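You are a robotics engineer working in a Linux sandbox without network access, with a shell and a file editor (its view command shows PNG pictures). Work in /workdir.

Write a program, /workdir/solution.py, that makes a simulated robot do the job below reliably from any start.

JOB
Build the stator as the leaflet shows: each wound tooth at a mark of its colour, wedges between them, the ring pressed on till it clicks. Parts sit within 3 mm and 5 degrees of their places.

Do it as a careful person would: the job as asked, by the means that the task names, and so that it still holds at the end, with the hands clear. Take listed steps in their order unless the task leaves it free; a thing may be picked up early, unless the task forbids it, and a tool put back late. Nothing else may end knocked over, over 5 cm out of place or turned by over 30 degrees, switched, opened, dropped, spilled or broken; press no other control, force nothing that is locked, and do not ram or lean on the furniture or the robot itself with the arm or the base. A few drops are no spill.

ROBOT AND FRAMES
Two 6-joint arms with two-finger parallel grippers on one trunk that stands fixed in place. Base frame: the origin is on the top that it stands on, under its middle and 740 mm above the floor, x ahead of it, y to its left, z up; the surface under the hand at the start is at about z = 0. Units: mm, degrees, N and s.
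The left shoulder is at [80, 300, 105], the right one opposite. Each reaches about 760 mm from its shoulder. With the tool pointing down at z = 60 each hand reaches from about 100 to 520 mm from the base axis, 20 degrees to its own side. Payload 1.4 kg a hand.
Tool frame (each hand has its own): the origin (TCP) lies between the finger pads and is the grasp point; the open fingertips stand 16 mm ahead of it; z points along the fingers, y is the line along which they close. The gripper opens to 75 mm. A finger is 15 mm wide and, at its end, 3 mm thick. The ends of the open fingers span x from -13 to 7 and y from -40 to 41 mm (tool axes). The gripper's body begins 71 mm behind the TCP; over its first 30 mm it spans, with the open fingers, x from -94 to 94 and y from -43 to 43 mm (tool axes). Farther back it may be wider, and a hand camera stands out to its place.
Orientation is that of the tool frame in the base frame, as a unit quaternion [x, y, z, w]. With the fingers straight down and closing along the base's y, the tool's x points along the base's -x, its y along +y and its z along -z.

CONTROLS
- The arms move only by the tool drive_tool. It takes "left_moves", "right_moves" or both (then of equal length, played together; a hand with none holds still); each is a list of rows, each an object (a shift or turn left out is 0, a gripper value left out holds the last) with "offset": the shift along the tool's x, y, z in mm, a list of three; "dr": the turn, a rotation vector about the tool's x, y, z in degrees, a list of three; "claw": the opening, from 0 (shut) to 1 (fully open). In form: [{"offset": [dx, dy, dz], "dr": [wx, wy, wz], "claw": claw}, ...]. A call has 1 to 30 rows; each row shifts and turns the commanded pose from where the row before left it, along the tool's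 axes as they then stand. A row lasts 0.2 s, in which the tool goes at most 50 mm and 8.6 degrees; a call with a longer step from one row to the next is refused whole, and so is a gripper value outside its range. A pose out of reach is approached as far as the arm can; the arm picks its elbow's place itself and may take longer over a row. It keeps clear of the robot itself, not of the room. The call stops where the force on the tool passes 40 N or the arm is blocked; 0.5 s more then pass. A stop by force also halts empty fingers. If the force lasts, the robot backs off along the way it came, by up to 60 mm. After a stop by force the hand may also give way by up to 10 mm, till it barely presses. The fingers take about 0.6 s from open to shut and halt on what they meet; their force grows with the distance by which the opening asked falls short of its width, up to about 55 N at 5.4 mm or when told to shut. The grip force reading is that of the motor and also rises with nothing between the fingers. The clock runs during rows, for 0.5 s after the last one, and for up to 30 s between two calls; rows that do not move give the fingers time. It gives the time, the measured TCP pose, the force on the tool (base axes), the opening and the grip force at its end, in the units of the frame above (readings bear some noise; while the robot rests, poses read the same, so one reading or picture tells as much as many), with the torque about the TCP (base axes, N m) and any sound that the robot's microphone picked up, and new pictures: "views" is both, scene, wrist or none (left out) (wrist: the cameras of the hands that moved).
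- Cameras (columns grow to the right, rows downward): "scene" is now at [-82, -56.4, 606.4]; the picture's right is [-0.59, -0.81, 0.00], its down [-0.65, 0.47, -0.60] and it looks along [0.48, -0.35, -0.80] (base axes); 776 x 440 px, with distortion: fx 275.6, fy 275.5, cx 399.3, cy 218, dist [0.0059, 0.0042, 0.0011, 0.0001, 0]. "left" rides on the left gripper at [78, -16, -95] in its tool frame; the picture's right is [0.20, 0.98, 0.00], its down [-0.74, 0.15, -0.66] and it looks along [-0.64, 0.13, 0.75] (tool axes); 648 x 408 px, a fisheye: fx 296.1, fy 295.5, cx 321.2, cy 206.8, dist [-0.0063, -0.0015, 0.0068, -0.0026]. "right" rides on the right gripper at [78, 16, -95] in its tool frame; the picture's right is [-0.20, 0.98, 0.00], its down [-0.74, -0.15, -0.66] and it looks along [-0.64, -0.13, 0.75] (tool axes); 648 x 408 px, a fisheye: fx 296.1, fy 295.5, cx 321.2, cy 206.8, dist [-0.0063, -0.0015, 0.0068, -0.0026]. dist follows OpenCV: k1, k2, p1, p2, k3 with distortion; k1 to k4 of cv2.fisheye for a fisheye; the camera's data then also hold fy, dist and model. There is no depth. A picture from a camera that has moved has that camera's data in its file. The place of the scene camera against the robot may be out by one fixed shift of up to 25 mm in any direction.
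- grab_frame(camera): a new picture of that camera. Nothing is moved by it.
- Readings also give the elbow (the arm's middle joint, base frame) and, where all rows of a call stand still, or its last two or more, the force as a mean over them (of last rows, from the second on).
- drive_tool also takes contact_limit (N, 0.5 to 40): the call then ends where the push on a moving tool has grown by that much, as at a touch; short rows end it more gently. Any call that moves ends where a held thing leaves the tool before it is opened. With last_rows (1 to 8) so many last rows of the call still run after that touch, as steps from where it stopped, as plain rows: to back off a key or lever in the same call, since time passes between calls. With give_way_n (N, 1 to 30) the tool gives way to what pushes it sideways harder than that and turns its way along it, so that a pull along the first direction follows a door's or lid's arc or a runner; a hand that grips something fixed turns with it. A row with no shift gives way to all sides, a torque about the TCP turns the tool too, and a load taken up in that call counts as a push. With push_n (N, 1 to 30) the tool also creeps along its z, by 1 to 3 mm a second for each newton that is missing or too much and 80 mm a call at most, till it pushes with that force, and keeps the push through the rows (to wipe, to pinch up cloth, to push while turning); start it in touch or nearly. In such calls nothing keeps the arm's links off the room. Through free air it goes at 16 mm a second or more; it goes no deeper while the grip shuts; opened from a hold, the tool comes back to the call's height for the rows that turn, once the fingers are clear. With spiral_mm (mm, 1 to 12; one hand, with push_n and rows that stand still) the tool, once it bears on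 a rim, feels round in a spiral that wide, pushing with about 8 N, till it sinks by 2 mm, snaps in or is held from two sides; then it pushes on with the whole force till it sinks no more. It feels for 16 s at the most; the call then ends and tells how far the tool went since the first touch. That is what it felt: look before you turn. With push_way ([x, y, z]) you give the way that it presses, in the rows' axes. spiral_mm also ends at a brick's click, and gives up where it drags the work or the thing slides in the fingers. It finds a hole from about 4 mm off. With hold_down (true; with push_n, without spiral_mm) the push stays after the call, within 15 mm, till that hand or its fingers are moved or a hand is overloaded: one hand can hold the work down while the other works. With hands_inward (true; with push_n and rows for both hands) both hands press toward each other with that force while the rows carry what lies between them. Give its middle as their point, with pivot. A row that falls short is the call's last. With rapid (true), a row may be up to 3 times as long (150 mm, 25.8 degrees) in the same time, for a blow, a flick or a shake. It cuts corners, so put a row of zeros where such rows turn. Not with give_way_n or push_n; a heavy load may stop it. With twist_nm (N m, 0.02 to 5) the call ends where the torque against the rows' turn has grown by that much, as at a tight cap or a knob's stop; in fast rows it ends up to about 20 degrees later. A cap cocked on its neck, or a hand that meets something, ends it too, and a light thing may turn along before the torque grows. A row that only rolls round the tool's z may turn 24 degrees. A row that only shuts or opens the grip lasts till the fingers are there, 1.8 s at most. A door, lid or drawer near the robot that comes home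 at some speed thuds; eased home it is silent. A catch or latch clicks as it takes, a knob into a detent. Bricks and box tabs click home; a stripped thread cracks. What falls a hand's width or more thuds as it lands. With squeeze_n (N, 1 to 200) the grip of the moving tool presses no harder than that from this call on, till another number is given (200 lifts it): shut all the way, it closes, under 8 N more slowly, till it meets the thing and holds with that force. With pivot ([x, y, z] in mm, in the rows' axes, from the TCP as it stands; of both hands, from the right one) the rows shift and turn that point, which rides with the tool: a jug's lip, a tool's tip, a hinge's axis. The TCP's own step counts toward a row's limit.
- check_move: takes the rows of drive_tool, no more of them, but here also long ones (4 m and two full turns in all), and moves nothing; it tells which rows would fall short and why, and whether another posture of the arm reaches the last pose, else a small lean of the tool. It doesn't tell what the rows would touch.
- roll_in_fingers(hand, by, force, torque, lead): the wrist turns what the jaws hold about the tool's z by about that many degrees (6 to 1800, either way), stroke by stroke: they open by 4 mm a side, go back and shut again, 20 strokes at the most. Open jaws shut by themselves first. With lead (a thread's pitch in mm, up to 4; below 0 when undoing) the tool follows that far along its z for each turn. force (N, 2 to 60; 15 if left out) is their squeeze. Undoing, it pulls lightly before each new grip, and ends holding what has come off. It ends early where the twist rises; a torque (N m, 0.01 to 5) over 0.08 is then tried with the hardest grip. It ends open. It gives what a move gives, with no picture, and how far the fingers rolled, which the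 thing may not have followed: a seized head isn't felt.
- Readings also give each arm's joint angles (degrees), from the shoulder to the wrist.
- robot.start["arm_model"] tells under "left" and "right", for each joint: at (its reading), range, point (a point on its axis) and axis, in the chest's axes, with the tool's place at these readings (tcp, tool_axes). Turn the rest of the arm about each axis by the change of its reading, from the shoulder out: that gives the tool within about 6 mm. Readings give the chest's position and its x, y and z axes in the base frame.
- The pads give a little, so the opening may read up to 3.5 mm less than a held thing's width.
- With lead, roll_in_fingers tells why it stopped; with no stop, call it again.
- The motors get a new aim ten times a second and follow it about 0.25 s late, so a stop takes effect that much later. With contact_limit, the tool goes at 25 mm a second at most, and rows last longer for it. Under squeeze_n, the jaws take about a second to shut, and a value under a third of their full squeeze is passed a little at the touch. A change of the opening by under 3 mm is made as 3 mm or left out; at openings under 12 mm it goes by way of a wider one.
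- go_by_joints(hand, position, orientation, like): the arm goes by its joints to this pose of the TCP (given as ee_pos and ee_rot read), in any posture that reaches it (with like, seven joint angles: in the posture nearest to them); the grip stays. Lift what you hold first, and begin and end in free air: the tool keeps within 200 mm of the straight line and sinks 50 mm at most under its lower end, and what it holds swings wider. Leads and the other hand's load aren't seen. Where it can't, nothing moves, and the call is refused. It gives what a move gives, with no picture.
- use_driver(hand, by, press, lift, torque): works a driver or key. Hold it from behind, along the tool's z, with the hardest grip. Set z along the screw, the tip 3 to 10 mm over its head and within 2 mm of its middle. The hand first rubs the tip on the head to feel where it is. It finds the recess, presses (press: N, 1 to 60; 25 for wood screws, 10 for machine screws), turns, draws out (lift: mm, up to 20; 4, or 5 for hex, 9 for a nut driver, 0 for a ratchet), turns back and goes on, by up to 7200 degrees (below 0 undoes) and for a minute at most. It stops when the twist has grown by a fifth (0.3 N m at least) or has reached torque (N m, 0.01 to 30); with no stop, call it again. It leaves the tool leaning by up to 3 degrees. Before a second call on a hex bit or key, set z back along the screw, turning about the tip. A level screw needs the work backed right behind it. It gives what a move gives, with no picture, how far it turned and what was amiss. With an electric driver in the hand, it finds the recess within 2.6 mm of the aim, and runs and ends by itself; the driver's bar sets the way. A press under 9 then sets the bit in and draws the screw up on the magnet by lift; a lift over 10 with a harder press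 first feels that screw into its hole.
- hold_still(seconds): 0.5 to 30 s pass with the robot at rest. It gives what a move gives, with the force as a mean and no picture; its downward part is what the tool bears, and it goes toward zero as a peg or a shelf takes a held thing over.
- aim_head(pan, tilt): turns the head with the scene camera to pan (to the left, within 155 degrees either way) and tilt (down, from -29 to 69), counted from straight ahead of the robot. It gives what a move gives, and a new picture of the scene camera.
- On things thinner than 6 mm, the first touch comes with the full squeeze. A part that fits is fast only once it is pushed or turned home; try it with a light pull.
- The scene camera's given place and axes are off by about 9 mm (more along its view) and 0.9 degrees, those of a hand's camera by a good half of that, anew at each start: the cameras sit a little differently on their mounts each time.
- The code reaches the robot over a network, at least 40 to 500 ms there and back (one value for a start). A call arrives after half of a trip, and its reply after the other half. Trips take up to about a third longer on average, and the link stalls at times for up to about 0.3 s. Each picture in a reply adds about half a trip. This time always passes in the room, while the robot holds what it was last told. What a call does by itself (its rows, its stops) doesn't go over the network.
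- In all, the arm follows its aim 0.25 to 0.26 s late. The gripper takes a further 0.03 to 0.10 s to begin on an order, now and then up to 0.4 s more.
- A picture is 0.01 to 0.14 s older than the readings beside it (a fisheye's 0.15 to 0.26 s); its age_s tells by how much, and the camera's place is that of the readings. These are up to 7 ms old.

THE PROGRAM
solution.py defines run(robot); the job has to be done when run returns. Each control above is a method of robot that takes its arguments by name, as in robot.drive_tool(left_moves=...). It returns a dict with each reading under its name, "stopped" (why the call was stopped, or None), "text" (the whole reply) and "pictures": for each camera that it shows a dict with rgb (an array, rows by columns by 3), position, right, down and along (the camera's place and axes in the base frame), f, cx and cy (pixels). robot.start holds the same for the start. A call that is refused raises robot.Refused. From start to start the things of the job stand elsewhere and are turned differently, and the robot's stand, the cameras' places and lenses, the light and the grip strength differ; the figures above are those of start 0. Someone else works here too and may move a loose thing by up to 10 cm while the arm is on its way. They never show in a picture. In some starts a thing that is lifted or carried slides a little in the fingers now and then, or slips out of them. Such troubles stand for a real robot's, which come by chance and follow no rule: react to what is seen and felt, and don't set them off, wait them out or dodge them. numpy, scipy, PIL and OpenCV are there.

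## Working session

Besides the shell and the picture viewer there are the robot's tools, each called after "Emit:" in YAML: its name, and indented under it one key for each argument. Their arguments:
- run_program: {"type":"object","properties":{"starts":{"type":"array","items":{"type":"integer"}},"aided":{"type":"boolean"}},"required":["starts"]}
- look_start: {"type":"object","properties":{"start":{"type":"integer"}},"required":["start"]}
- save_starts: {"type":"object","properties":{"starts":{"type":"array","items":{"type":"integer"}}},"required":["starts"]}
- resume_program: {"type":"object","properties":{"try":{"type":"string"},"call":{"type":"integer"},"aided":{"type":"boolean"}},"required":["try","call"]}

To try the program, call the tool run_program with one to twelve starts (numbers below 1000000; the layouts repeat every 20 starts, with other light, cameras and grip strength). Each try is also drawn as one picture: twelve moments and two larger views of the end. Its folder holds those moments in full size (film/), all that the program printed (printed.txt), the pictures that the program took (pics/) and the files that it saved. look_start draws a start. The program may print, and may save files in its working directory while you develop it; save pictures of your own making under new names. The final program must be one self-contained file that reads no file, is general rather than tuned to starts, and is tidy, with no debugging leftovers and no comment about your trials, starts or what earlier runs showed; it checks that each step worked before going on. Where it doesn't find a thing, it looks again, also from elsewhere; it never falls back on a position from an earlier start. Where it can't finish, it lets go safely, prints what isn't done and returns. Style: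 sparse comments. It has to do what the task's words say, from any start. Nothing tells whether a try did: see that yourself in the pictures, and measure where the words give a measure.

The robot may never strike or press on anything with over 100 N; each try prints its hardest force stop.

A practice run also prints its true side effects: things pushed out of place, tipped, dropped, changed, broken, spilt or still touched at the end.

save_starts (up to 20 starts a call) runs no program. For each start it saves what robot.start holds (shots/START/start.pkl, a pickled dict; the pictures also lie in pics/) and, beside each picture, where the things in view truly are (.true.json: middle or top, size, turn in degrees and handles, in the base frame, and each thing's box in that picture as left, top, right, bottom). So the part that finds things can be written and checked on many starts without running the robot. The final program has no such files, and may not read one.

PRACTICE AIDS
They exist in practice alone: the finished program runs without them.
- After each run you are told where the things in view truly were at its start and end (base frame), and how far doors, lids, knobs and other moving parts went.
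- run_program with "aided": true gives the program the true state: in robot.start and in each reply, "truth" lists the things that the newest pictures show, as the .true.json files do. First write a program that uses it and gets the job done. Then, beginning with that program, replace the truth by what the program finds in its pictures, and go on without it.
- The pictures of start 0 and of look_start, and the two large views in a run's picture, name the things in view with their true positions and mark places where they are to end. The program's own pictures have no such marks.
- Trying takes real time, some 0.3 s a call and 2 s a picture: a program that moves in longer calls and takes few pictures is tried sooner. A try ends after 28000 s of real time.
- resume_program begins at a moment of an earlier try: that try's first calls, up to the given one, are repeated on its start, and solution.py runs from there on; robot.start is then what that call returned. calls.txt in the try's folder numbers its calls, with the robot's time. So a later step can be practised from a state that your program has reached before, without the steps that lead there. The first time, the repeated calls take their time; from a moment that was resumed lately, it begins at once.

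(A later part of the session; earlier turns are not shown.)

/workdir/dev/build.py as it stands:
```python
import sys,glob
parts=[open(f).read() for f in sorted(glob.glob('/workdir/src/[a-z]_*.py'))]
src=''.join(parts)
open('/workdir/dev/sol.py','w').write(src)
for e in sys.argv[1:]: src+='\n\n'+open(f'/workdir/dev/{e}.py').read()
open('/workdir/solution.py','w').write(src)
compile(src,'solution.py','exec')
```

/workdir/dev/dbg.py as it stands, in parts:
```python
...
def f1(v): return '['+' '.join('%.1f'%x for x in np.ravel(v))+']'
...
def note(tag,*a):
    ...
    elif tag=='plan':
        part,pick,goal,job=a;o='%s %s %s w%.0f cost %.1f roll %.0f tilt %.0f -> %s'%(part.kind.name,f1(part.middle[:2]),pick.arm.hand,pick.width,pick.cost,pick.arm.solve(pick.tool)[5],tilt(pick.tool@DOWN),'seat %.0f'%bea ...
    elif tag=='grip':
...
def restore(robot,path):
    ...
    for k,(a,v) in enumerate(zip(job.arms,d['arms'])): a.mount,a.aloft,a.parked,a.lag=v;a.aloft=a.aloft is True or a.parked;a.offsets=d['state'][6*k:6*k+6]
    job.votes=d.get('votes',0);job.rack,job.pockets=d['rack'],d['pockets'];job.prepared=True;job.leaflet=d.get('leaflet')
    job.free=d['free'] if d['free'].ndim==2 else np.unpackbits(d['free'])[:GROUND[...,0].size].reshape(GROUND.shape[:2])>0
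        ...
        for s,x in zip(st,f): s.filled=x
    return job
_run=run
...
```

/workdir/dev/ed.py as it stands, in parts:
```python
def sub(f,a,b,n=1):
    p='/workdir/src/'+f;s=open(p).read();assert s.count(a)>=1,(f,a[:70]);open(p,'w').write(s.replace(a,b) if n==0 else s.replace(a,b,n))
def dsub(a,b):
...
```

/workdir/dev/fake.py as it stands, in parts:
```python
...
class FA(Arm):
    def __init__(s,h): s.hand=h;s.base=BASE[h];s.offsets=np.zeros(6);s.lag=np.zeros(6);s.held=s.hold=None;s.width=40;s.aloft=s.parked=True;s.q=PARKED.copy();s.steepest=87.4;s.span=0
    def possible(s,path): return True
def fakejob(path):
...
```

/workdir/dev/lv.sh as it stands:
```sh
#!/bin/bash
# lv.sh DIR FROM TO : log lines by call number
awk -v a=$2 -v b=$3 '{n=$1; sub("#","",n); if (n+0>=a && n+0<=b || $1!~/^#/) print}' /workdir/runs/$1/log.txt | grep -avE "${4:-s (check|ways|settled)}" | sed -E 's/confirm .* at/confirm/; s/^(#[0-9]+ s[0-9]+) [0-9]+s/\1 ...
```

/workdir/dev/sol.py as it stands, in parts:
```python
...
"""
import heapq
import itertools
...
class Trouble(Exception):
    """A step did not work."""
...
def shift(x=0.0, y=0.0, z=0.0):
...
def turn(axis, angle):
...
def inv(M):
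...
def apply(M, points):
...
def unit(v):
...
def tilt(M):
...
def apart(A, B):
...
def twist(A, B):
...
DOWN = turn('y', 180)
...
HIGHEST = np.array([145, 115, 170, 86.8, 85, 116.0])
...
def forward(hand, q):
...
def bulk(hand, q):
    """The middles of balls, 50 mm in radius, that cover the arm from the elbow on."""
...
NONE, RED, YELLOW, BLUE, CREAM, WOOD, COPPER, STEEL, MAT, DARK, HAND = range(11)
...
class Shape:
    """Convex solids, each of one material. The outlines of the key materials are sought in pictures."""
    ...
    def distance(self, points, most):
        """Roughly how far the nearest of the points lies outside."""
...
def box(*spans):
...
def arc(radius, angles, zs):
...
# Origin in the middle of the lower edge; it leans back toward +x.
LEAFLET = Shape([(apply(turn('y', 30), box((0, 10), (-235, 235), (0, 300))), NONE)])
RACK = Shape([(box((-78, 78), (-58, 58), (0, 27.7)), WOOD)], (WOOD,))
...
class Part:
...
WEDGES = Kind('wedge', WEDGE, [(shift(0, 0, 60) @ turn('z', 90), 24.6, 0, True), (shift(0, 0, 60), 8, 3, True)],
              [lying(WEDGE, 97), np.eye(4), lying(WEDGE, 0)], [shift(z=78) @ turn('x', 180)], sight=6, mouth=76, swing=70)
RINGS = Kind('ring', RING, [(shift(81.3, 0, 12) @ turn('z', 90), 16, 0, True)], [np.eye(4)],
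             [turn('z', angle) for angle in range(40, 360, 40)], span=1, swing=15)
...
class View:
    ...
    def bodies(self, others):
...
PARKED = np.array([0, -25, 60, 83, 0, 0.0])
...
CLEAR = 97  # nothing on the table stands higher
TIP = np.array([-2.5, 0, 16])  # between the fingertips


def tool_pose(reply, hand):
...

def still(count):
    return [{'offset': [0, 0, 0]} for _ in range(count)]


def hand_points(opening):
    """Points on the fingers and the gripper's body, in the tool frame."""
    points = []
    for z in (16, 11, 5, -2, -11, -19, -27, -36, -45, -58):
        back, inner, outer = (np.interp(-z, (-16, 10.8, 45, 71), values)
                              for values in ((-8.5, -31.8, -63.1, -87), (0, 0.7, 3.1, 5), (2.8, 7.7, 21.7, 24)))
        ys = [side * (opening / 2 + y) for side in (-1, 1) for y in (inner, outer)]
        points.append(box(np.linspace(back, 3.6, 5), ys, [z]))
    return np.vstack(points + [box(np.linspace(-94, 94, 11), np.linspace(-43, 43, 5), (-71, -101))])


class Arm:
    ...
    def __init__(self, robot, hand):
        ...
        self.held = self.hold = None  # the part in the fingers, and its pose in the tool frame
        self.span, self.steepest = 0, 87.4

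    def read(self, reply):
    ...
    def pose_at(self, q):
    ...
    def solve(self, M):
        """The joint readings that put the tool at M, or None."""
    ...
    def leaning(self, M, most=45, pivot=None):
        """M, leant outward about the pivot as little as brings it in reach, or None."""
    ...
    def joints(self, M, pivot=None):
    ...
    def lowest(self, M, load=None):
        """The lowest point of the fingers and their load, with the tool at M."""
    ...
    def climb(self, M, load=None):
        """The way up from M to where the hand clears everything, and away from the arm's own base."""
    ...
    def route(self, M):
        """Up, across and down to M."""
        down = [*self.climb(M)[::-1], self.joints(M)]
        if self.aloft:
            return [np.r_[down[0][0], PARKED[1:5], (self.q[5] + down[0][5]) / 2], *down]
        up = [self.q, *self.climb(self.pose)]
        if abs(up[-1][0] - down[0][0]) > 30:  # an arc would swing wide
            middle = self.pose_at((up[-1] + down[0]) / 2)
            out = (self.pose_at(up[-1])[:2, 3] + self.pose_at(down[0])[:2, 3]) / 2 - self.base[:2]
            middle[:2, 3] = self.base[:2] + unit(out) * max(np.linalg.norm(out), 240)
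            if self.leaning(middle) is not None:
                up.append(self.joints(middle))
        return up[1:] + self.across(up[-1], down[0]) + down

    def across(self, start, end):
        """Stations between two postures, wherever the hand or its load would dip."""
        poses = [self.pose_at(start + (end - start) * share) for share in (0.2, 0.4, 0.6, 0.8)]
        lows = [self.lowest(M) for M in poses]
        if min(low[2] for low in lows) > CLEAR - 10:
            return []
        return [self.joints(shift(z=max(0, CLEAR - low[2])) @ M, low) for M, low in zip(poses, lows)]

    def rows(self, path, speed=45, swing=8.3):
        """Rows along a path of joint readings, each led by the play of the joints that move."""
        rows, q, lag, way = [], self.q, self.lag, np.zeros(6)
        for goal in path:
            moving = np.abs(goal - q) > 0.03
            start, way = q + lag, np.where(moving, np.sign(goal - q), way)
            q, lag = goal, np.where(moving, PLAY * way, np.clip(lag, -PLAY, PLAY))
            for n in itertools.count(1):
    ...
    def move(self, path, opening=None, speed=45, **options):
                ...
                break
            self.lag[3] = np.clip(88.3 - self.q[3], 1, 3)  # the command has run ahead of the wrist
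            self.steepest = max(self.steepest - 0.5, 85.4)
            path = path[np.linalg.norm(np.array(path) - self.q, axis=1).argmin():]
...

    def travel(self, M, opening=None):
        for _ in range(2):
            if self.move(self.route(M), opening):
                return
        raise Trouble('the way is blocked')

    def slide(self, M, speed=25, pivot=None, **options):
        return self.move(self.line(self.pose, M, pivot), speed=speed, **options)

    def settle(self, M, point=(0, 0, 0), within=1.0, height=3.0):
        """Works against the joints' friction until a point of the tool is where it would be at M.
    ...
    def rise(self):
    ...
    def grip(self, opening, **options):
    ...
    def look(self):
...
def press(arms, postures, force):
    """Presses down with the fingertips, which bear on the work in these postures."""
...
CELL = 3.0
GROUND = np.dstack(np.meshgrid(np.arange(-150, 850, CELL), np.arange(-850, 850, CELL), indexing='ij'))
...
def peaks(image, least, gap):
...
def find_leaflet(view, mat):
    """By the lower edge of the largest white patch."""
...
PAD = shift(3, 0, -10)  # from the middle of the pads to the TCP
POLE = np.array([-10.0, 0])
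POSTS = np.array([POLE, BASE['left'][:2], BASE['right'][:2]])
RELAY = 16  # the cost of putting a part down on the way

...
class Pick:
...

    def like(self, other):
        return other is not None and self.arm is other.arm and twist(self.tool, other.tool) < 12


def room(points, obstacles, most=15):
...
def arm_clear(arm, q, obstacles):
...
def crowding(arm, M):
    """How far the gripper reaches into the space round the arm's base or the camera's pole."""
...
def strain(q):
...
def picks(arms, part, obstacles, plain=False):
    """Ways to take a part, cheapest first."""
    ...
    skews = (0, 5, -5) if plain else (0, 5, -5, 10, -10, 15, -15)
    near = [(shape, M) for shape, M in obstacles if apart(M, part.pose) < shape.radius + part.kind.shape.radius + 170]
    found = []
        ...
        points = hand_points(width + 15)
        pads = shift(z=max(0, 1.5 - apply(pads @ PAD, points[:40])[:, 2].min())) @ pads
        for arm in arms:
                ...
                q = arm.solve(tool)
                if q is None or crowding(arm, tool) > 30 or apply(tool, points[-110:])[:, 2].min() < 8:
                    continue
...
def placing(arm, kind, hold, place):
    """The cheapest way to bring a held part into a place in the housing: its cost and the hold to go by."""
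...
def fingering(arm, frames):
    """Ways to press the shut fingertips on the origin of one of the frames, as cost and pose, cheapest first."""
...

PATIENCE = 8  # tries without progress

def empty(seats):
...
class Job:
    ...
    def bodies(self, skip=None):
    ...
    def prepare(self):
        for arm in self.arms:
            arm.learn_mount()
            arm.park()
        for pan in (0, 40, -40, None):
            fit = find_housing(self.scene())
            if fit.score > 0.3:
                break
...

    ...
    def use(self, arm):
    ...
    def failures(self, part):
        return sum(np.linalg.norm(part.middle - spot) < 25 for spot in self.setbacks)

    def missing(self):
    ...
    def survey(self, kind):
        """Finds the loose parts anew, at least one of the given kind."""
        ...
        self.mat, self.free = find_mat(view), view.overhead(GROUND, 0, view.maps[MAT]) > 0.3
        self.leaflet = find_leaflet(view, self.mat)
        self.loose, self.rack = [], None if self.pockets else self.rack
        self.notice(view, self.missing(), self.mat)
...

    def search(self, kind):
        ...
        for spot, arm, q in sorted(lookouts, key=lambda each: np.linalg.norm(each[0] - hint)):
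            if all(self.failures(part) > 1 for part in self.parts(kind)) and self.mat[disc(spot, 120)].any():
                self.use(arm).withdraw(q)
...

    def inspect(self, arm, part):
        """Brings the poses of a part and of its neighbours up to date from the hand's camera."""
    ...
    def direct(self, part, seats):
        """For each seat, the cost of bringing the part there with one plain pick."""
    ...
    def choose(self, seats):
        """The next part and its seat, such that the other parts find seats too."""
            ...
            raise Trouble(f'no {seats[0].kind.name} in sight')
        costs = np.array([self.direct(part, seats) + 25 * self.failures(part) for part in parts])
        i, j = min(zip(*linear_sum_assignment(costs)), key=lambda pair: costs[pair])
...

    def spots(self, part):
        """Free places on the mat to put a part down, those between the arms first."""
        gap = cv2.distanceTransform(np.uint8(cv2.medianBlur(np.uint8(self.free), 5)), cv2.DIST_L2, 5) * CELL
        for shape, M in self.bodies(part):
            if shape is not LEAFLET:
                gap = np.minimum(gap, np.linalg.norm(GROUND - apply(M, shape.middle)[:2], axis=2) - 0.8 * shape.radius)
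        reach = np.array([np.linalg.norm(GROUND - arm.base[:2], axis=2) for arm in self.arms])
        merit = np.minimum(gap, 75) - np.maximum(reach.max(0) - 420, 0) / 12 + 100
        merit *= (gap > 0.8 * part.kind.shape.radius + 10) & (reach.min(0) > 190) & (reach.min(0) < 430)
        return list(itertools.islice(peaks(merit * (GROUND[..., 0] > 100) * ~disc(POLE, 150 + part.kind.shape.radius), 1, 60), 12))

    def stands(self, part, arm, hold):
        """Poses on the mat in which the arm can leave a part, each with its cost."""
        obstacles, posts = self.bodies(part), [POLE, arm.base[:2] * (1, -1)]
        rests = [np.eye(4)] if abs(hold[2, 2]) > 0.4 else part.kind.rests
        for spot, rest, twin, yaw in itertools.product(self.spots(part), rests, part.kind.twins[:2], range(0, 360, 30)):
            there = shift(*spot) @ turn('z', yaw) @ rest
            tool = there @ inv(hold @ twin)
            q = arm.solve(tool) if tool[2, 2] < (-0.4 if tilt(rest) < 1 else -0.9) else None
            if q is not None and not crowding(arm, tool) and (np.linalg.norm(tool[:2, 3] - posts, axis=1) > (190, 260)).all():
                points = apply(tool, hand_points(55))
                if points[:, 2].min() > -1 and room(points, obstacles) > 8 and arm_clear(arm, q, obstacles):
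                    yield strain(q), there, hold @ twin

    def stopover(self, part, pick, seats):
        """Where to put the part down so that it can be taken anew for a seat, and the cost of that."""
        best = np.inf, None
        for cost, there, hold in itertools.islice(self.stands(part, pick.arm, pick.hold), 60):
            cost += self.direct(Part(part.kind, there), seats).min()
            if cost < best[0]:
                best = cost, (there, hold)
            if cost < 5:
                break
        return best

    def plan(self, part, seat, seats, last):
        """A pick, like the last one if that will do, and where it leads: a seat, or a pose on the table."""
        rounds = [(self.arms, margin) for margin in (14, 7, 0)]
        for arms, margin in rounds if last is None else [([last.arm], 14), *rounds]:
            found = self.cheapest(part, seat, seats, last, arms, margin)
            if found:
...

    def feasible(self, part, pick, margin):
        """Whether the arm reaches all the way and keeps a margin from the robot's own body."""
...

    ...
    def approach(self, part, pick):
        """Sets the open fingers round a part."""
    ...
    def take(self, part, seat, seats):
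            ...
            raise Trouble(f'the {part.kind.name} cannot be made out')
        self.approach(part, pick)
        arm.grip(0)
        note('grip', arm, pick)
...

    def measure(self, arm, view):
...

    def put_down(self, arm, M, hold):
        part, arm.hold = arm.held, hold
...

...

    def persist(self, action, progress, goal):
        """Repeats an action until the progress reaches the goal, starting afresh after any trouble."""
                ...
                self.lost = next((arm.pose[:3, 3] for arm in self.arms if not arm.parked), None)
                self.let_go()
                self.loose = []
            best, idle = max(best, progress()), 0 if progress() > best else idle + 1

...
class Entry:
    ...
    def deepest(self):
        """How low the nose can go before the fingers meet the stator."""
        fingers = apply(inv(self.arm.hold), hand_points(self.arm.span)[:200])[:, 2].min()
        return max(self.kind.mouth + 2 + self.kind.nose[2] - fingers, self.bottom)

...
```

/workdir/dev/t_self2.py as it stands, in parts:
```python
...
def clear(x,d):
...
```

View /workdir/dev/a.png

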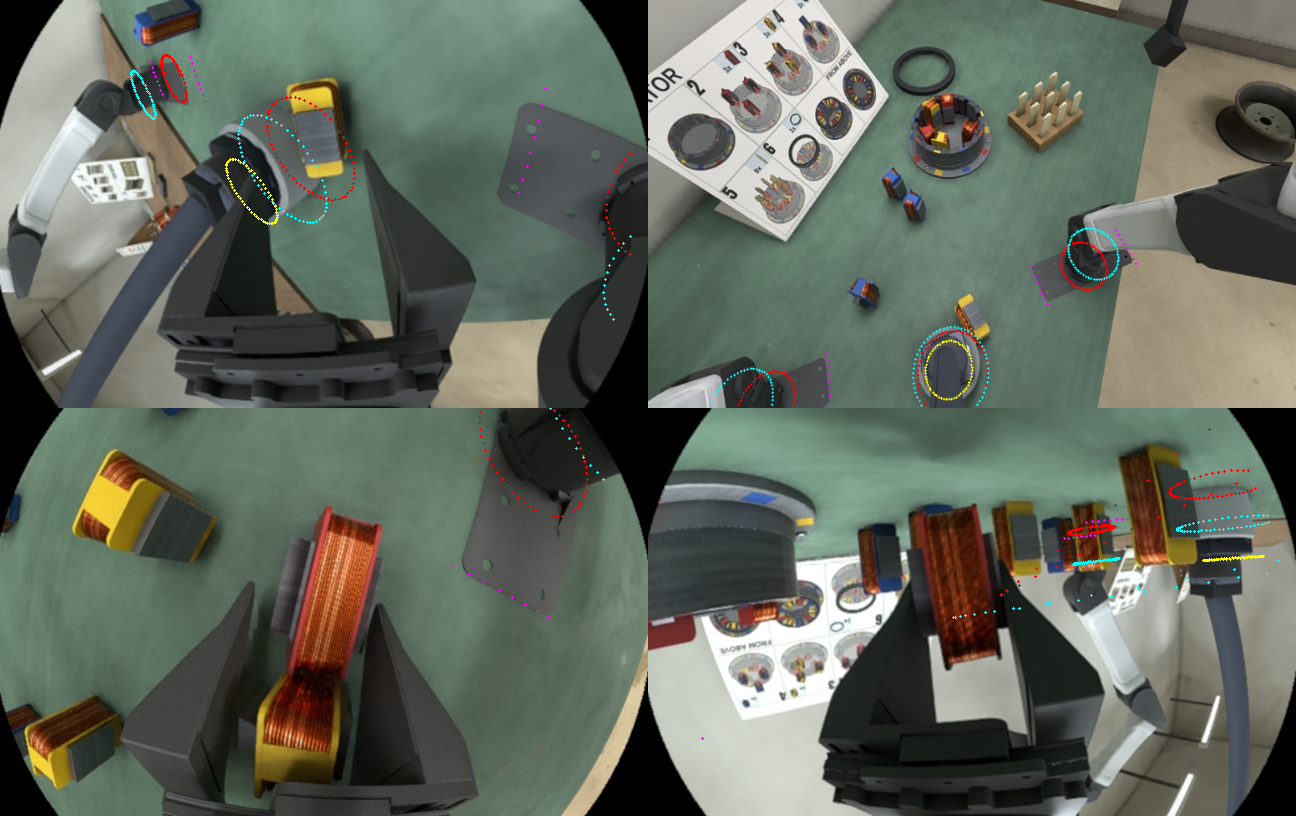

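```bash
cd /workdir/dev; cat ed.py; cp -r ../src /tmp/src_044
cat > t.py <<'EOF'
from ed import *
A,B,D,E,F,G=['/workdir/src/'+n+'.py' for n in('a_geom','b_shapes','d_arm','e_find','f_plan','g_job')]
def S(f,a,b):
    s=open(f).read();assert s.count(a)==1,(f,a,s.count(a));open(f,'w').write(s.replace(a,b))
S(D,'''def hand_points(opening):
    """Points on the fingers and the gripper's body, in the tool frame."""
    points = []
    for z in (16, 11, 5, -2, -11, -19, -27, -36, -45, -58):
        back, inner, outer = (np.interp(-z, (-16, 10.8, 45, 71), values)
                              for values in ((-8.5, -31.8, -63.1, -87), (0, 0.7, 3.1, 5), (2.8, 7.7, 21.7, 24)))
        ys = [side * (opening / 2 + y) for side in (-1, 1) for y in (inner, outer)]
        points.append(box(np.linspace(back, 3.6, 5), ys, [z]))
    return np.vstack(points + [box(np.linspace(-94, 94, 11), np.linspace(-43, 43, 5), (-71, -101))])
''','''def finger_points(opening, between=False):
    """Points on the fingers, and perhaps midway between them, in the tool frame."""
    points = []
    for z in (16, 11, 5, -2, -11, -19, -27, -36, -45, -58):
        back, inner, outer = (np.interp(-z, (-16, 10.8, 45, 71), values)
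                              for values in ((-8.5, -31.8, -63.1, -87), (0, 0.7, 3.1, 5), (2.8, 7.7, 21.7, 24)))
        ys = [side * (opening / 2 + y) for side in (-1, 1) for y in (inner, outer)]
        points.append(box(np.linspace(back, 3.6, 5), ys + [0] * between, [z]))
    return np.vstack(points)


def hand_points(opening):
    return np.vstack([finger_points(opening, True), PALM])
''')
S(D,'''# between the fingertips
''','''# between the fingertips
PALM = np.vstack([box(np.linspace(-94, 94, 19), np.linspace(-43, 43, 9), [-71]), box((-94, 94), (-43, 0, 43), (-86, -101))])
''')
S(D,'''        self.span, self.steepest = 0, 87.4
''','''        self.span, self.steepest, self.leaflet = 0, 87.4, None
''')
S(D,'''        down = [*self.climb(M)[::-1], self.joints(M)]
        if self.aloft:
            return [np.r_[down[0][0], PARKED[1:5], (self.q[5] + down[0][5]) / 2], *down]
        up = [self.q, *self.climb(self.pose)]
        if abs(up[-1][0] - down[0][0]) > 30:  # an arc would swing wide
            middle = self.pose_at((up[-1] + down[0]) / 2)
            out = (self.pose_at(up[-1])[:2, 3] + self.pose_at(down[0])[:2, 3]) / 2 - self.base[:2]
            middle[:2, 3] = self.base[:2] + unit(out) * max(np.linalg.norm(out), 240)
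            if self.leaning(middle) is not None:
                up.append(self.joints(middle))
        return up[1:] + self.across(up[-1], down[0]) + down

    def across(self, start, end):
        """Stations between two postures, wherever the hand or its load would dip."""
        poses = [self.pose_at(start + (end - start) * share) for share in (0.2, 0.4, 0.6, 0.8)]
        lows = [self.lowest(M) for M in poses]
        if min(low[2] for low in lows) > CLEAR - 10:
            return []
        return [self.joints(shift(z=max(0, CLEAR - low[2])) @ M, low) for M, low in zip(poses, lows)]
''','''        down = [*self.climb(M)[::-1], self.joints(M)]
        if self.aloft:
            return [drawn_back(down[0], self.q), *down]
        up = [self.q, *self.climb(self.pose)]
        return up[1:] + self.across(up[-1], down[0]) + down

    def across(self, start, end):
        """Stations between two postures that keep the arm off the leaflet and its load from dipping."""
        stations = []
        if abs(start[0] - end[0]) > 30:  # an arc would swing wide
            middle = self.pose_at((start + end) / 2)
            out = (self.pose_at(start)[:2, 3] + self.pose_at(end)[:2, 3]) / 2 - self.base[:2]
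            middle[:2, 3] = self.base[:2] + unit(out) * max(np.linalg.norm(out), 240)
            stations = [] if self.leaning(middle) is None else [self.joints(middle)]
        legs = np.vstack([np.linspace(a, b, 6)[1:] for a, b in zip([start, *stations], [*stations, end])])[:-1]
        if min(map(self.leeway, legs)) < min(45, self.leeway(start) - 5, self.leeway(end) - 5):
            note('detour')
            return [drawn_back(start, end), drawn_back(end, start)]
        poses = [self.pose_at(q) for q in legs]
        lows = [self.lowest(M) for M in poses]
        if min(low[2] for low in lows) > CLEAR - 10:
            return stations
        return [self.joints(shift(z=max(0, CLEAR - low[2])) @ M, low) for M, low in zip(poses, lows)]

    def leeway(self, q):
        return 60 if self.leaflet is None else LEAFLET.distance(apply(inv(self.leaflet), bulk(self.hand, q + self.offsets)), 60)
''')
S(D,'''def still(count):''','''def drawn_back(q, other):
    """A high posture with the yaw of q, its roll halfway to that of another."""
    return np.r_[q[0], PARKED[1:5], (q[5] + other[5]) / 2]


def still(count):''')
S(D,'''            self.lag[3] = np.clip(88.3 - self.q[3], 1, 3)  # the command has run ahead of the wrist
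            self.steepest''','''            self.jump(np.minimum(self.q, HIGHEST - 1))  # the command has run ahead of the wrist
            self.steepest''')
S(D,'''    def travel(self, M, opening=None):''','''    def jump(self, q):
        """Goes to a posture whatever the last command was."""
        M, angles = forward(self.hand, q), self.reply[self.hand + '_joint angles']
        try:
            self.read(self.robot.go_by_joints(hand=self.hand, position=M[:3, 3].tolist(), like=angles,
                                              orientation=Rotation.from_matrix(M[:3, :3]).as_quat().tolist()))
            self.lag = q - self.q
        except self.robot.Refused:
            self.lag = np.zeros(6)
        note('jump', q, self.lag)

    def travel(self, M, opening=None):''')
S(D,'''        for _ in range(2):
            if not self.aloft:
                self.rise()
            self.aloft = self.move([q] if self.aloft else [np.r_[self.q[0], PARKED[1:5], self.q[5] / 2], q])
            if self.aloft:
                return
''','''        for attempt in range(3):
            if not self.aloft:
                self.rise()
            if attempt == 2:
                self.jump(drawn_back(self.q, self.q))
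            self.aloft = self.move([q] if self.aloft else [drawn_back(self.q, q), q])
            if self.aloft:
                return
''')
S(F,'''RELAY = 16''','''FEET = [(Shape([(arc(radius, range(0, 360, 30), (0, height)), NONE)]), shift(*spot))
        for spot, radius, height in zip([POLE, *POSTS], (56, 38, 42, 42), (50, 110, 60, 60))]
RELAY = 16''')
S(F,'''    def like(self, other):
        return other is not None and self.arm is other.arm and twist(self.tool, other.tool) < 12
''','''    def like(self, other, within=12):
        return other is not None and self.arm is other.arm and twist(self.tool, other.tool) < within
''')
S(F,"for shape, M in obstacles if apart(M, part.pose)","for shape, M in obstacles + FEET if apart(M, part.pose)")
S(F,"apply(tool, points[-110:])[:, 2].min() < 8","apply(tool, PALM)[:, 2].min() < 8")
S(F,"apply(pads @ PAD, points[:40])","apply(pads @ PAD, points[:50])")
S(G,"hand_points(self.arm.span)[:200]","finger_points(self.arm.span)")
S(B,"box((0, 10), (-235, 235), (0, 300))","box((-5, 10), (-235, 235), (0, 300))")
S(G,'''        self.leaflet = find_leaflet(view, self.mat)
''','''        self.leaflet = self.arms[0].leaflet = self.arms[1].leaflet = find_leaflet(view, self.mat)
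''')
# failures
S(G,'''        return sum(np.linalg.norm(part.middle - spot) < 25 for spot in self.setbacks)
''','''        """The picks that came to nothing at a part's place; None stands for a try that did not get that far."""
        return [pick for spot, pick in self.setbacks if np.linalg.norm(part.middle - spot) < 25]
''')
S(G,"all(self.failures(part) > 1 for part","all(len(self.failures(part)) > 2 for part")
S(G,"25 * self.failures(part) for","25 * len(self.failures(part)) for")
s=open(G).read()
a=s.index('    def spots(self, part):');b=s.index('    def feasible(self')
s=s[:a]+'''    def spots(self, part):
        """Free places on the mat to put a part down, those between the arms first."""
        gap = cv2.distanceTransform(np.uint8(cv2.medianBlur(np.uint8(self.free), 5)), cv2.DIST_L2, 5) * CELL
        circles = [(post, 130) for post in POSTS]
        for shape, M in self.bodies(part):
            circles += ([(apply(M, (40, y, 0)), 130) for y in range(-200, 201, 100)] if shape is LEAFLET
                        else [(apply(M, shape.middle), 0.8 * shape.radius)])
        for middle, radius in circles:
            gap = np.minimum(gap, np.linalg.norm(GROUND - middle[:2], axis=2) - radius)
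        reach = np.array([np.linalg.norm(GROUND - arm.base[:2], axis=2) for arm in self.arms])
        merit = np.minimum(gap, 90) - np.maximum(reach.max(0) - 420, 0) / 10 + 100
        merit *= (gap > 0.8 * part.kind.shape.radius + 10) & (reach.min(0) < 430) & (GROUND[..., 0] > 100)
        return list(itertools.islice(peaks(merit, 1, 60), 14))

    def stands(self, part, arm, hold):
        """Poses on the mat in which the arm can leave a part, each with its cost and the hold to go by."""
        obstacles, posts = self.bodies(part), [POLE, arm.base[:2] * (1, -1)]
        rests = [np.eye(4)] if abs(hold[2, 2]) > 0.4 else part.kind.rests
        for spot, rest, twin, yaw in itertools.product(self.spots(part), rests, part.kind.twins[:2], range(0, 360, 30)):
            there = shift(*spot) @ turn('z', yaw) @ rest
            tool = there @ inv(hold @ twin)
            q = arm.solve(tool) if tool[2, 2] < (-0.4 if tilt(rest) < 1 else -0.7) else None
            if q is None or crowding(arm, tool) or distance_matrix(bulk(arm.hand, q)[5:, :2], posts).min() < 130:
                continue
            points = apply(tool, hand_points(55))
            if points[:, 2].min() > -1 and room(points, obstacles) > 8 and arm_clear(arm, q, obstacles):
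                yield strain(q), there, hold @ twin

    def stopovers(self, part, arm, hold, seats):
        """The stands, ranked by how well the part can be taken from there for one of the seats."""
        found = []
        for cost, there, hold in itertools.islice(self.stands(part, arm, hold), 60):
            found.append((cost + (self.direct(Part(part.kind, there), seats).min() if seats else 0), there, hold))
            if sum(each[0] < 5 for each in found) > 3:
                break
        return sorted(found, key=lambda each: each[0])

    def plan(self, part, seat, seats, last):
        """A pick, like the last one if that will do, and the seat it leads to; None if it leads to the table."""
        rounds = [(self.arms, margin) for margin in (14, 7, 0)]
        for arms, margin in rounds if last is None else [([last.arm], 14), *rounds]:
            found = self.cheapest(part, seat, seats, last, arms, margin)
            if found:
                return found
        raise Trouble(f'no way to bring a {part.kind.name} to its place')

    def cheapest(self, part, seat, seats, last, arms, margin):
        relay, failed = RELAY * (2 if part.kind is WEDGES else 1), self.failures(part)
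        queue = [(pick.cost + 12 * sum(pick.like(other, 25) for other in failed)
                  + (pick.arm.parked if last is None else 15 * (not pick.like(last)) + 10 * (pick.arm is not last.arm)),
                  k, pick, None, None) for k, pick in enumerate(picks(arms, part, self.bodies(part)))]
        heapq.heapify(queue)
        while queue:
            total, k, pick, cost, goal = heapq.heappop(queue)
            if cost is None:
                costs = [placing(pick.arm, part.kind, pick.hold, self.housing @ each.pose)[0] + 8 * (each is not seat)
                         if pick.final else np.inf for each in seats]
                detour = relay * (1 if abs(pick.hold[2, 2]) > 0.4 else 2)
                heapq.heappush(queue, (total + min(*costs, detour), k, pick, min(costs), seats[np.argmin(costs)]))
            elif self.feasible(part, pick, min(4, margin) if pick.like(last) else margin):
                if cost > relay and any(each[0] + relay < cost for each in self.stopovers(part, pick.arm, pick.hold, seats)):
                    return pick, None
                if cost < np.inf:
                    return pick, goal
        return None

'''+s[b:]
a=s.index('    def put_down(self');b=s.index('    def persist(self')
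s=s[:a]+'''    def put_down(self, arm, seats=()):
        """Leaves the held part on the mat, best where it can be taken for one of the seats."""
        part = arm.held
        for _, there, arm.hold in self.stopovers(part, arm, arm.hold, seats):
            tool = there @ inv(arm.hold)
            above = arm.leaning(shift(z=40) @ tool)
            if above is not None and arm.possible(arm.route(above) + [arm.joints(tool)]):
                break
        else:
            raise Trouble(f'there is no room to put the {part.kind.name} down')
        note('stand', there[:2, 3], tilt(there), tilt(tool @ DOWN))
        arm.travel(above)
        self.measure(arm, arm.look())
        arm.slide(shift(z=6) @ there @ inv(arm.hold), 15)
        arm.slide(shift(z=-6) @ there @ inv(arm.hold), 5)
        part.pose, part.pocket = there, None
        self.loose.append(part)
        self.release(arm, 16)

    def let_go(self, arm):
        """Leaves what a hand holds on the mat."""
        try:
            arm.rise()
            self.put_down(arm)
        except Trouble as trouble:
            note('trouble', trouble, self)
            for spot in self.spots(arm.held) if arm.held else ():
                middle = apply(arm.pose @ arm.hold, arm.held.kind.shape.middle)
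                tool = shift(*spot - middle[:2], 5 - arm.lowest(arm.pose)[2]) @ arm.pose
                if arm.solve(tool) is not None and arm.move(arm.route(tool)):
                    break
        finally:
            if arm.held:
                self.release(arm, 16)

    def drag(self, part):
        """Draws a part that cannot be gripped into the open, with the fingertips on its top."""
        arm, tool, way = self.draw(part, self.arms)
        self.use(arm).travel(arm.pose_at(arm.climb(tool)[-1]), 60)
        self.inspect(arm, part)
        arm, tool, way = self.draw(part, [arm])
        arm.slide(shift(z=12) @ tool, 15, TIP, opening=0)
        arm.settle(shift(z=8) @ tool, TIP, 3)
        for step, force in ((0, 6), (1, 6), (1, 0)):
            press([arm], [arm.joints(shift(*way * step) @ tool)], force)
            note('drag', way, apply(arm.pose, TIP) - apply(tool, TIP), arm.reply[arm.hand + '_ft_force'])
        arm.rise()
        self.loose.remove(part)

    def draw(self, part, arms):
        """An arm, the pose of its fingertips on a part's top, and the way along which they can draw it clear."""
        obstacles, corners = self.bodies(part) + FEET, apply(part.pose, part.kind.shape.corners)
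        top, found = shift(*part.middle[:2], corners[:, 2].max()), []
        for heading, arm in itertools.product(range(0, 360, 30), arms):
            way = apply(turn('z', heading), (55, 0, 0))
            merit = (sum(room(corners + way * share, obstacles, 40) for share in (0.3, 0.6, 1)) / 3
                     + min(distance_matrix([(part.middle + way)[:2]], POSTS).min(), 200) / 3)
            frames = [top @ turn('z', heading) @ turn('y', lean) @ turn('z', yaw) for lean in (0, 25) for yaw in range(0, 360, 45)]
            found += [(cost + crowding(arm, tool) - merit, arm, tool, way) for cost, tool in fingering(arm, frames)]
        for _, arm, tool, way in sorted(found, key=lambda each: each[0])[:150]:
            path = [arm.solve(M) for M in (tool, shift(*way) @ tool)]
            if (path[1] is not None and all(arm_clear(arm, q, self.bodies(part)) for q in path)
                    and min(room(apply(arm.pose_at(q), hand_points(0)), obstacles) for q in path) > 3
                    and self.use(arm).possible(arm.route(tool) + path + arm.climb(arm.pose_at(path[1]))):
                return arm, tool, way
        raise Trouble(f'the {part.kind.name} is out of reach')

    def advance(self, step):
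        """Moves one part on: into its seat, or to where it can be taken better."""
        seats = empty(step)
        if not self.parts(seats[0].kind):
            self.survey(seats[0].kind)
        part, seat = self.choose(seats)
        hemmed = len(self.failures(part)) % 3 == 2 and part.pocket is None and part.kind is not RINGS
        self.setbacks.append([part.middle, None])
        if hemmed:
            return self.drag(part)
        arm, seat = self.take(part, seat, seats)
        self.setbacks.pop()
        return self.put_down(arm, seats) if seat is None else self.insert(arm, seat)

'''+s[b:]
open(G,'w').write(s)
S(G,'''        self.approach(part, pick)
        arm.grip(0)''','''        self.setbacks[-1] = part.middle, pick
        self.approach(part, pick)
        arm.grip(0)''')
S(G,"self.setbacks.append([part.middle, None])","self.setbacks.append((part.middle, None))")
S(G,'''                self.let_go()
                self.loose = []
''','''                for arm in self.arms:
                    if arm.held:
                        with contextlib.suppress(Trouble):
                            self.let_go(arm)
                self.loose = []
''')
S(A,"import heapq","import contextlib\nimport heapq")
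S(G,"PATIENCE = 8 ","PATIENCE = 16 ")
S('dbg.py',"'table '+f1(goal[0][:2,3])+' tilt %.0f'%tilt(goal[0])","'table'")
S('dbg.py',"job.leaflet=d.get('leaflet')","job.leaflet=job.arms[0].leaflet=job.arms[1].leaflet=d.get('leaflet')")
S('fake.py',"s.span=0","s.span=0;s.leaflet=None")
S('fake.py',"    return job","    for a in job.arms: a.leaflet=job.leaflet\n    return job")
EOF
python t.py; cd ..; python dev/build.py dbg res; ls runs/044_start138/state_* | sed 's/.*state_//' | sort -n | tr '\n' ' '; dev/lv.sh 044_start138 975 1000 "s (check|ways|search)" 150 | grep -av DROP | head
```

```text
def sub(f,a,b,n=1):
    p='/workdir/src/'+f;s=open(p).read();assert s.count(a)>=1,(f,a[:70]);open(p,'w').write(s.replace(a,b) if n==0 else s.replace(a,b,n))
def dsub(a,b):
    p='/workdir/dev/dbg.py';s=open(p).read();assert a in s,a[:70];open(p,'w').write(s.replace(a,b))
g='g_job.py'
30.pkl 41.pkl 133.pkl 142.pkl 174.pkl 187.pkl 229.pkl 246.pkl 261.pkl 276.pkl 278.pkl 280.pkl 282.pkl 284.pkl 287.pkl 289.pkl 292.pkl 295.pkl 297.pkl 300.pkl 302.pkl 305.pkl 307.pkl 309.pkl 311.pkl 329.pkl 331.pkl 333.pkl 335.pkl 337.pkl 340.pkl 342.pkl 345.pkl 348.pkl 350.pkl 353.pkl 355.pkl 358.pkl 360.pkl 362.pkl 364.pkl 405.pkl 417.pkl 443.pkl 457.pkl 782.pkl 848.pkl 998.pkl 1000.pkl 1003.pkl 1006.pkl 1008.pkl 1011.pkl 1013.pkl 1016.pkl 1018.pkl 1021.pkl 1023.pkl 1026.pkl 1028.pkl 1030.pkl 1033.pkl 1035.pkl 1294.pkl 1296.pkl 1299.pkl 1302.pkl 1304.pkl 1307.pkl 1309.pkl 1312.pkl 1314.pkl 1317.pkl 1319.pkl 1322.pkl 1324.pkl 1326.pkl 1329.pkl 1331.pkl 1696.pkl 1698.pkl 1700.pkl 1703.pkl 1706.pkl 1709.pkl 1711.pkl 1714.pkl 1716.pkl 1719.pkl 1721.pkl 1724.pkl 1726.pkl 1729.pkl 1731.pkl 1734.pkl 1868.pkl 1870.pkl 1872.pkl 1875.pkl 1878.pkl 1881.pkl 1883.pkl 1886.pkl 1888.pkl 1891.pkl 1893.pkl 1896.pkl 1898.pkl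 1901.pkl 1903.pkl 1906.pkl 2040.pkl 2042.pkl 2044.pkl 2047.pkl 2050.pkl 2053.pkl 2055.pkl 2058.pkl 2060.pkl 2063.pkl 2065.pkl 2068.pkl 2070.pkl 2073.pkl 2075.pkl 2078.pkl 2212.pkl 2214.pkl 2216.pkl 2219.pkl 2222.pkl 2225.pkl 2227.pkl 2230.pkl 2232.pkl 2235.pkl 2237.pkl 2240.pkl 2242.pkl 2245.pkl 2247.pkl 2250.pkl 2384.pkl 2386.pkl 2388.pkl 2391.pkl 2394.pkl 2397.pkl 2399.pkl 2402.pkl 2404.pkl 2407.pkl 2409.pkl 2412.pkl 2414.pkl 2417.pkl 2419.pkl 2422.pkl #984 s118 plan yellow tooth [50.9 -61.0] right w35 cost 6.0 roll 82 tilt 41 -> table [134.0 -103.0] tilt 90
#986 s119 inspect 0.37 [46.4 -57.4 32.2] yaw 93 tilt 89 up [-0.7 -0.7] moved 11 TRUE [50.0 -71.0 19.0] 90
#988 s119 plan yellow tooth [46.4 -57.4] right w35 cost 6.0 roll 80 tilt 42 -> table [134.0 -103.0] tilt 90
#990 s119 settled 1 [0.4 -0.0 -2.0] [-1.1 -1.2 -1.5]
   #991 stopped in row 4 (right hand): the force on the tool passed its limit at 52 N (the readings are from after the stop); the commanded pose is no
#993 s119 settled 2 [-0.6 4.1 6.0] [-0.1 -7.5 11.2]
#994 s120 trouble a finger has landed on the yellow tooth @[59.1 -58.9 44.0]
#998 s121 survey yel[50.5 -61.2]L rin[686.0 -143.0] blu[152.8 111.1] blu[343.8 14.0] blu[280.8 -12.5] rack [405.3 -387.8]Traceback (most recent call last):
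  File "/workdir/dev/build.py", line 7, in <module>
    compile(src,'solution.py','exec')
    ~~~~~~~^^^^^^^^^^^^^^^^^^^^^^^^^^
  File "solution.py", line 1662
    if (path[1] is not None and all(arm_clear(arm, q, self.bodies(part)) for q in path)
       ^
SyntaxError: '(' was never closed
```

```bash
cd /workdir/dev; cat >> ed.py <<'EOF'
A,B,C,D,E,F,G=['/workdir/src/'+n+'.py' for n in('a_geom','b_shapes','c_vision','d_arm','e_find','f_plan','g_job')]
def S(f,a,b):
    s=open(f).read();assert s.count(a)==1,(f,a,s.count(a));open(f,'w').write(s.replace(a,b))
def between(f,a,b,new):
    s=open(f).read();i=s.index(a);j=s.index(b,i);open(f,'w').write(s[:i]+new+s[j:])
EOF
python - <<'EOF'
from ed import *
S(G,"arm.climb(arm.pose_at(path[1]))):","arm.climb(arm.pose_at(path[1])))):")
EOF
cd ..; python dev/build.py dbg res; cd dev; cat > t.py <<'EOF'
from fake import *
import re
from multiprocessing import Pool
def one(d):
    st=sorted(glob.glob(d+'/state_*.pkl'),key=lambda f:int(re.findall(r'state_(\d+)',f)[0]))[0]
    job=fakejob(st);o=os.path.basename(d)+' ';t=time.time()
    for step in job.steps[:3]:
        for part in job.parts(step[0].kind):
            try:
                pick,seat=job.plan(part,step[0],step,None);o+='%s%.0f%s '%(pick.arm.hand[0],pick.cost,'' if seat else 'T')
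            except Trouble: o+='XX '
    return o+' %.0fs'%(time.time()-t)
L={}
for d in sorted(glob.glob('../runs/04[1-3]_start*')): L[int(d.split('start')[1])%20]=d
with Pool(8) as p:
    for o in p.map(one,[L[k] for k in sorted(L)]): print(o)
EOF
nproc; OMP_NUM_THREADS=1 python t.py
```

```text
2
043_start101 l0 l0 l0 l0 l0 l0 l0 l0 l2  13s
042_start82 l0 l3 l0 l0 l0 l0 l4 l2  10s
041_start83 r13 r0 r0 r0 r0 r4 r2 r0 r2  13s
043_start104 l0 l0 l0 l0 l3 l0 l0 l2 l0  13s
043_start105 r0 r2 r0 r0 r0 r4 r0 r0 r0  17s
043_start106 l0 l2 r0 l8 l0 l0 l0 l0 l0  10s
041_start87 l0 l0 l0 l0 l1 l5 l3 l8 l0  11s
042_start88 l5 l0 l7 l0 l0 l0 l0 l0 l0  16s
041_start89 l1 l26 l0 l0 l5 l0 l0 l0 l0  11s
042_start92 l6 l0 l2 l0 l0 l0 l0 l0 l7  11s
043_start113 l0 l0 l2 l0 l0 l0 l1 l0 l0  13s
043_start114 r2 r0 r0 r1 r0 r0 r0 r0 r0  12s
043_start115 l0 l0 l0 l0 l0 l0 l0 l0 l0  10s
042_start96 r5 r0 r0 l3 l0 l0 l0 l0 l0  11s
043_start117 l0 l2 l0 l8 l0 l0 l0 l0 l0  10s
043_start118 r0 r0 r6 r0 r0 r0 r0 r0 r0  10s
043_start119 r0 l2 r0 l0 l0 l1 l0 l0 l0  6s
```

```bash
cd /workdir; echo /workdir/runs/044_start138/state_998.pkl > dev/RES; cat > dev/x_few.py <<'EOF'
def build(self):
    step=next(s for s in self.steps if empty(s))
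    self.persist(lambda: self.advance(step), lambda: len(step) - len(empty(step)), len(step))
Job.build=build
PATIENCE=7
EOF
python dev/build.py dbg x_few res
```

```text
(no output)
```

Emit:
resume_program:
  try: "044_start138"
  call: 998
  aided: true

```text
start 138: the program ran to its end; ended at 1684 s after 934 calls; force stops 3, the hardest at 52 N; side effects: none; picture: runs/046_start138/film.png
truly, at the start (base frame, mm): red wound tooth middle [391.0, 89.0, 34.0], turned 73.0 degrees; yellow wound tooth middle [126.0, -103.0, 34.0], turned 73.0 degrees; blue wound tooth middle [344.0, 11.0, 34.0], turned 33.0 degrees; red wound tooth middle [162.0, -42.0, 34.0], turned 72.0 degrees; yellow wound tooth middle [130.0, 24.0, 34.0], turned 35.0 degrees; blue wound tooth middle [151.0, 105.0, 34.0], turned 141.0 degrees; red wound tooth middle [235.0, -123.0, 34.0], turned 42.0 degrees; yellow wound tooth middle [209.0, 12.0, 34.0], turned 65.0 degrees; blue wound tooth middle [280.0, -16.0, 34.0], turned 49.0 degrees; cream spacer wedge middle [347.0, -355.0, 45.0], turned -73.0 degrees; cream spacer wedge middle [363.0, -404.0, 45.0], turned -73.0 degrees; cream spacer wedge middle [378.0, -454.0, 45.0], turned -73.0 degrees; cream spacer wedge middle [386.0, -343.0, 45.0], turned -73.0 degrees; cream spacer wedge middle [401.0, -392.0, 45.0], turned -73.0 degrees; cream spacer wedge middle [417.0, -442.0, 45.0], turned -73.0 degrees; cream spacer wedge middle [424.0, -331.0, 45.0], turned -73.0 degrees
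truly, at the end (base frame, mm): red wound tooth middle [491.0, -161.0, 42.0], turned -13.0 degrees; yellow wound tooth middle [58.0, -85.0, 17.0], turned 106.0 degrees; blue wound tooth middle [344.0, 11.0, 34.0], turned 33.0 degrees; red wound tooth middle [394.0, -187.0, 42.0], turned -137.0 degrees; yellow wound tooth middle [488.0, -121.0, 42.0], turned 27.0 degrees; blue wound tooth middle [153.0, 109.0, 34.0], turned 140.0 degrees; red wound tooth middle [419.0, -89.0, 42.0], turned 102.0 degrees; yellow wound tooth middle [387.0, -112.0, 42.0], turned 143.0 degrees; blue wound tooth middle [280.0, -16.0, 34.0], turned 49.0 degrees; cream spacer wedge middle [347.0, -355.0, 45.0], turned -73.0 degrees; cream spacer wedge middle [363.0, -404.0, 45.0], turned -73.0 degrees; cream spacer wedge middle [378.0, -454.0, 45.0], turned -73.0 degrees; cream spacer wedge middle [386.0, -343.0, 45.0], turned -73.0 degrees; cream spacer wedge middle [401.0, -392.0, 45.0], turned -73.0 degrees; cream spacer wedge middle [417.0, -442.0, 45.0], turned -73.0 degrees; cream spacer wedge middle [424.0, -331.0, 45.0], turned -73.0 degrees
Not done: 1 x yellow tooth to set, 3 x blue tooth to set, 9 x wedge to set, 1 x ring to set, the ring to press home; no way to bring a yellow tooth to its place.
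```

```bash
cd /workdir; dev/lv.sh 046_start138 0 9999 "s (check|ways|search|settled)" 170 | head -60
```

```text
#110 s0 plan yellow tooth [50.5 -61.2] right w42 cost 10.0 roll -30 tilt 45 -> table
#112 s1 inspect 0.45 [42.2 -63.4 21.8] yaw 97 tilt 90 up [-0.8 -0.6] moved 10 TRUE [50.0 -67.0 19.0] 90
#123 s1 plan yellow tooth [42.2 -63.4] right w35 cost 6.0 roll 86 tilt 40 -> table
#126 s2 inspect 0.38 [47.0 -54.3 32.4] yaw 97 tilt 89 up [-0.7 -0.7] moved 15 TRUE [50.0 -67.0 19.0] 90
#137 s2 plan yellow tooth [47.0 -54.3] right w35 cost 6.0 roll -67 tilt 42 -> table
#140 s3 inspect 0.43 [43.9 -60.6 23.9] yaw 101 tilt 87 up [-0.8 -0.7] moved 11 TRUE [50.0 -67.0 19.0] 90
#150 s3 plan yellow tooth [43.9 -60.6] right w35 cost 6.0 roll 88 tilt 41 -> table
#153 s4 inspect 0.39 [47.0 -54.7 31.8] yaw 97 tilt 89 up [-0.8 -0.7] moved 10 TRUE [50.0 -67.0 19.0] 90
#154 s4 plan yellow tooth [47.0 -54.7] right w35 cost 6.0 roll 87 tilt 41 -> table
   #156 stopped in row 4 (right hand): the force on the tool passed its limit at 47 N (the readings are from after the stop); the commanded pose is now the measured one
#158 s5 trouble a finger has landed on the yellow tooth @[60.2 -59.8 43.5]
#161 s6 survey yel[50.8 -62.5]L rin[686.1 -143.0] blu[152.9 111.1] blu[280.8 -12.5] blu[343.9 14.0] rack [405.4 -387.8]
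#241 s6 plan yellow tooth [50.8 -62.5] right w42 cost 10.0 roll 91 tilt 33 -> table
#243 s7 inspect 0.35 [46.1 -54.2 30.4] yaw 97 tilt 89 up [-0.7 -0.7] moved 17 TRUE [50.0 -68.0 19.0] 90
#253 s7 plan yellow tooth [46.1 -54.2] right w35 cost 6.0 roll -68 tilt 41 -> table
#256 s8 inspect 0.43 [44.1 -62.0 23.6] yaw 101 tilt 87 up [-0.8 -0.7] moved 11 TRUE [50.0 -68.0 19.0] 90
#271 s8 plan yellow tooth [44.1 -62.0] right w35 cost 6.0 roll 88 tilt 41 -> table
#274 s9 inspect 0.39 [46.9 -55.5 31.9] yaw 97 tilt 89 up [-0.7 -0.7] moved 11 TRUE [50.0 -68.0 19.0] 90
#284 s9 plan yellow tooth [46.9 -55.5] right w35 cost 6.0 roll 86 tilt 42 -> table
   #286 stopped in row 4 (right hand): the force on the tool passed its limit at 43 N (the readings are from after the stop); the commanded pose is now the measured one
#288 s10 trouble a finger has landed on the yellow tooth @[59.9 -60.6 43.8]
#291 s11 survey rin[686.0 -143.0] blu[152.7 111.1] blu[343.8 14.0] blu[280.8 -12.4] yel[49.7 -56.0]L rack [405.2 -387.8]
#306 s12 inspect 0.48 [45.3 -45.5 24.0] yaw -63 tilt 90 up [-1.0 -0.0] moved 13 TRUE [49.0 -57.0 19.0] 90
#317 s12 drag [47.6 -27.5 0.0] [0.1 0.3 10.1] [2.5 -1.5 23.5]
#318 s12 drag [47.6 -27.5 0.0] [49.1 -39.6 -16.4] [-1.2 -0.1 0.4]
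#319 s12 drag [47.6 -27.5 0.0] [46.6 -30.6 -6.5] [-0.6 0.1 -0.5]
#321 s13 trouble no way to bring a yellow tooth to its place @[98.0 -83.0 106.2]
#323 s14 survey yel[52.6 -60.5]L rin[686.1 -143.0] blu[152.7 111.2] blu[280.7 -12.4] blu[343.8 14.0] rack [405.2 -387.8]
#390 s29 plan yellow tooth [52.6 -60.5] right w38 cost 14.1 roll -60 tilt 6 -> table
#392 s30 inspect 0.42 [51.6 -55.2 -5.2] yaw -73 tilt 95 up [0.2 -1.0] moved 23 TRUE [53.0 -67.0 19.0] 90
#538 s30 trouble no way to bring a yellow tooth to its place @
#539 s31 survey yel[52.7 -60.5]L rin[686.1 -143.0] blu[152.8 111.0] blu[343.9 14.0] blu[280.8 -12.5] rack [405.2 -387.7]
#705 s46 plan yellow tooth [52.7 -60.5] left w38 cost 20.3 roll -96 tilt 40 -> table
#707 s47 inspect 0.34 [37.2 -65.2 21.2] yaw 104 tilt 90 up [-0.8 -0.6] moved 17 TRUE [53.0 -67.0 19.0] 90
   #747 left hand out of reach, approached as far as the arm can: row 3 (row 3: joint 4 at its end (1 is at the shoulder); short by 13.0 mm and 2.0 degrees)
#748 s47 jump [-66.8 15.7 70.9 85.4 -31.8 -97.5] [-0.0 0.1 -0.0 0.6 -0.1 -0.0]
#879 s47 trouble no way to bring a yellow tooth to its place @
#880 s48 survey yel[52.6 -60.6]L rin[686.0 -143.0] blu[152.8 111.1] blu[343.8 14.0] blu[280.8 -12.5] rack [405.2 -387.7]
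#922 s64 inspect 0.42 [39.1 -65.2 14.0] yaw -74 tilt 90 up [0.2 -1.0] moved 15 TRUE [53.0 -67.0 19.0] 90
#929 s64 drag [27.5 -47.6 0.0] [1.1 0.9 6.4] [0.6 -1.8 12.9]
#930 s64 drag [27.5 -47.6 0.0] [21.3 -43.0 -9.5] [0.1 4.3 1.6]
#931 s64 drag [27.5 -47.6 0.0] [27.1 -48.6 1.6] [-0.3 -2.3 0.1]
#933 s64 end filled [3, 2, 0, 0, 0] clicked False t 1679 teeth in 5
```

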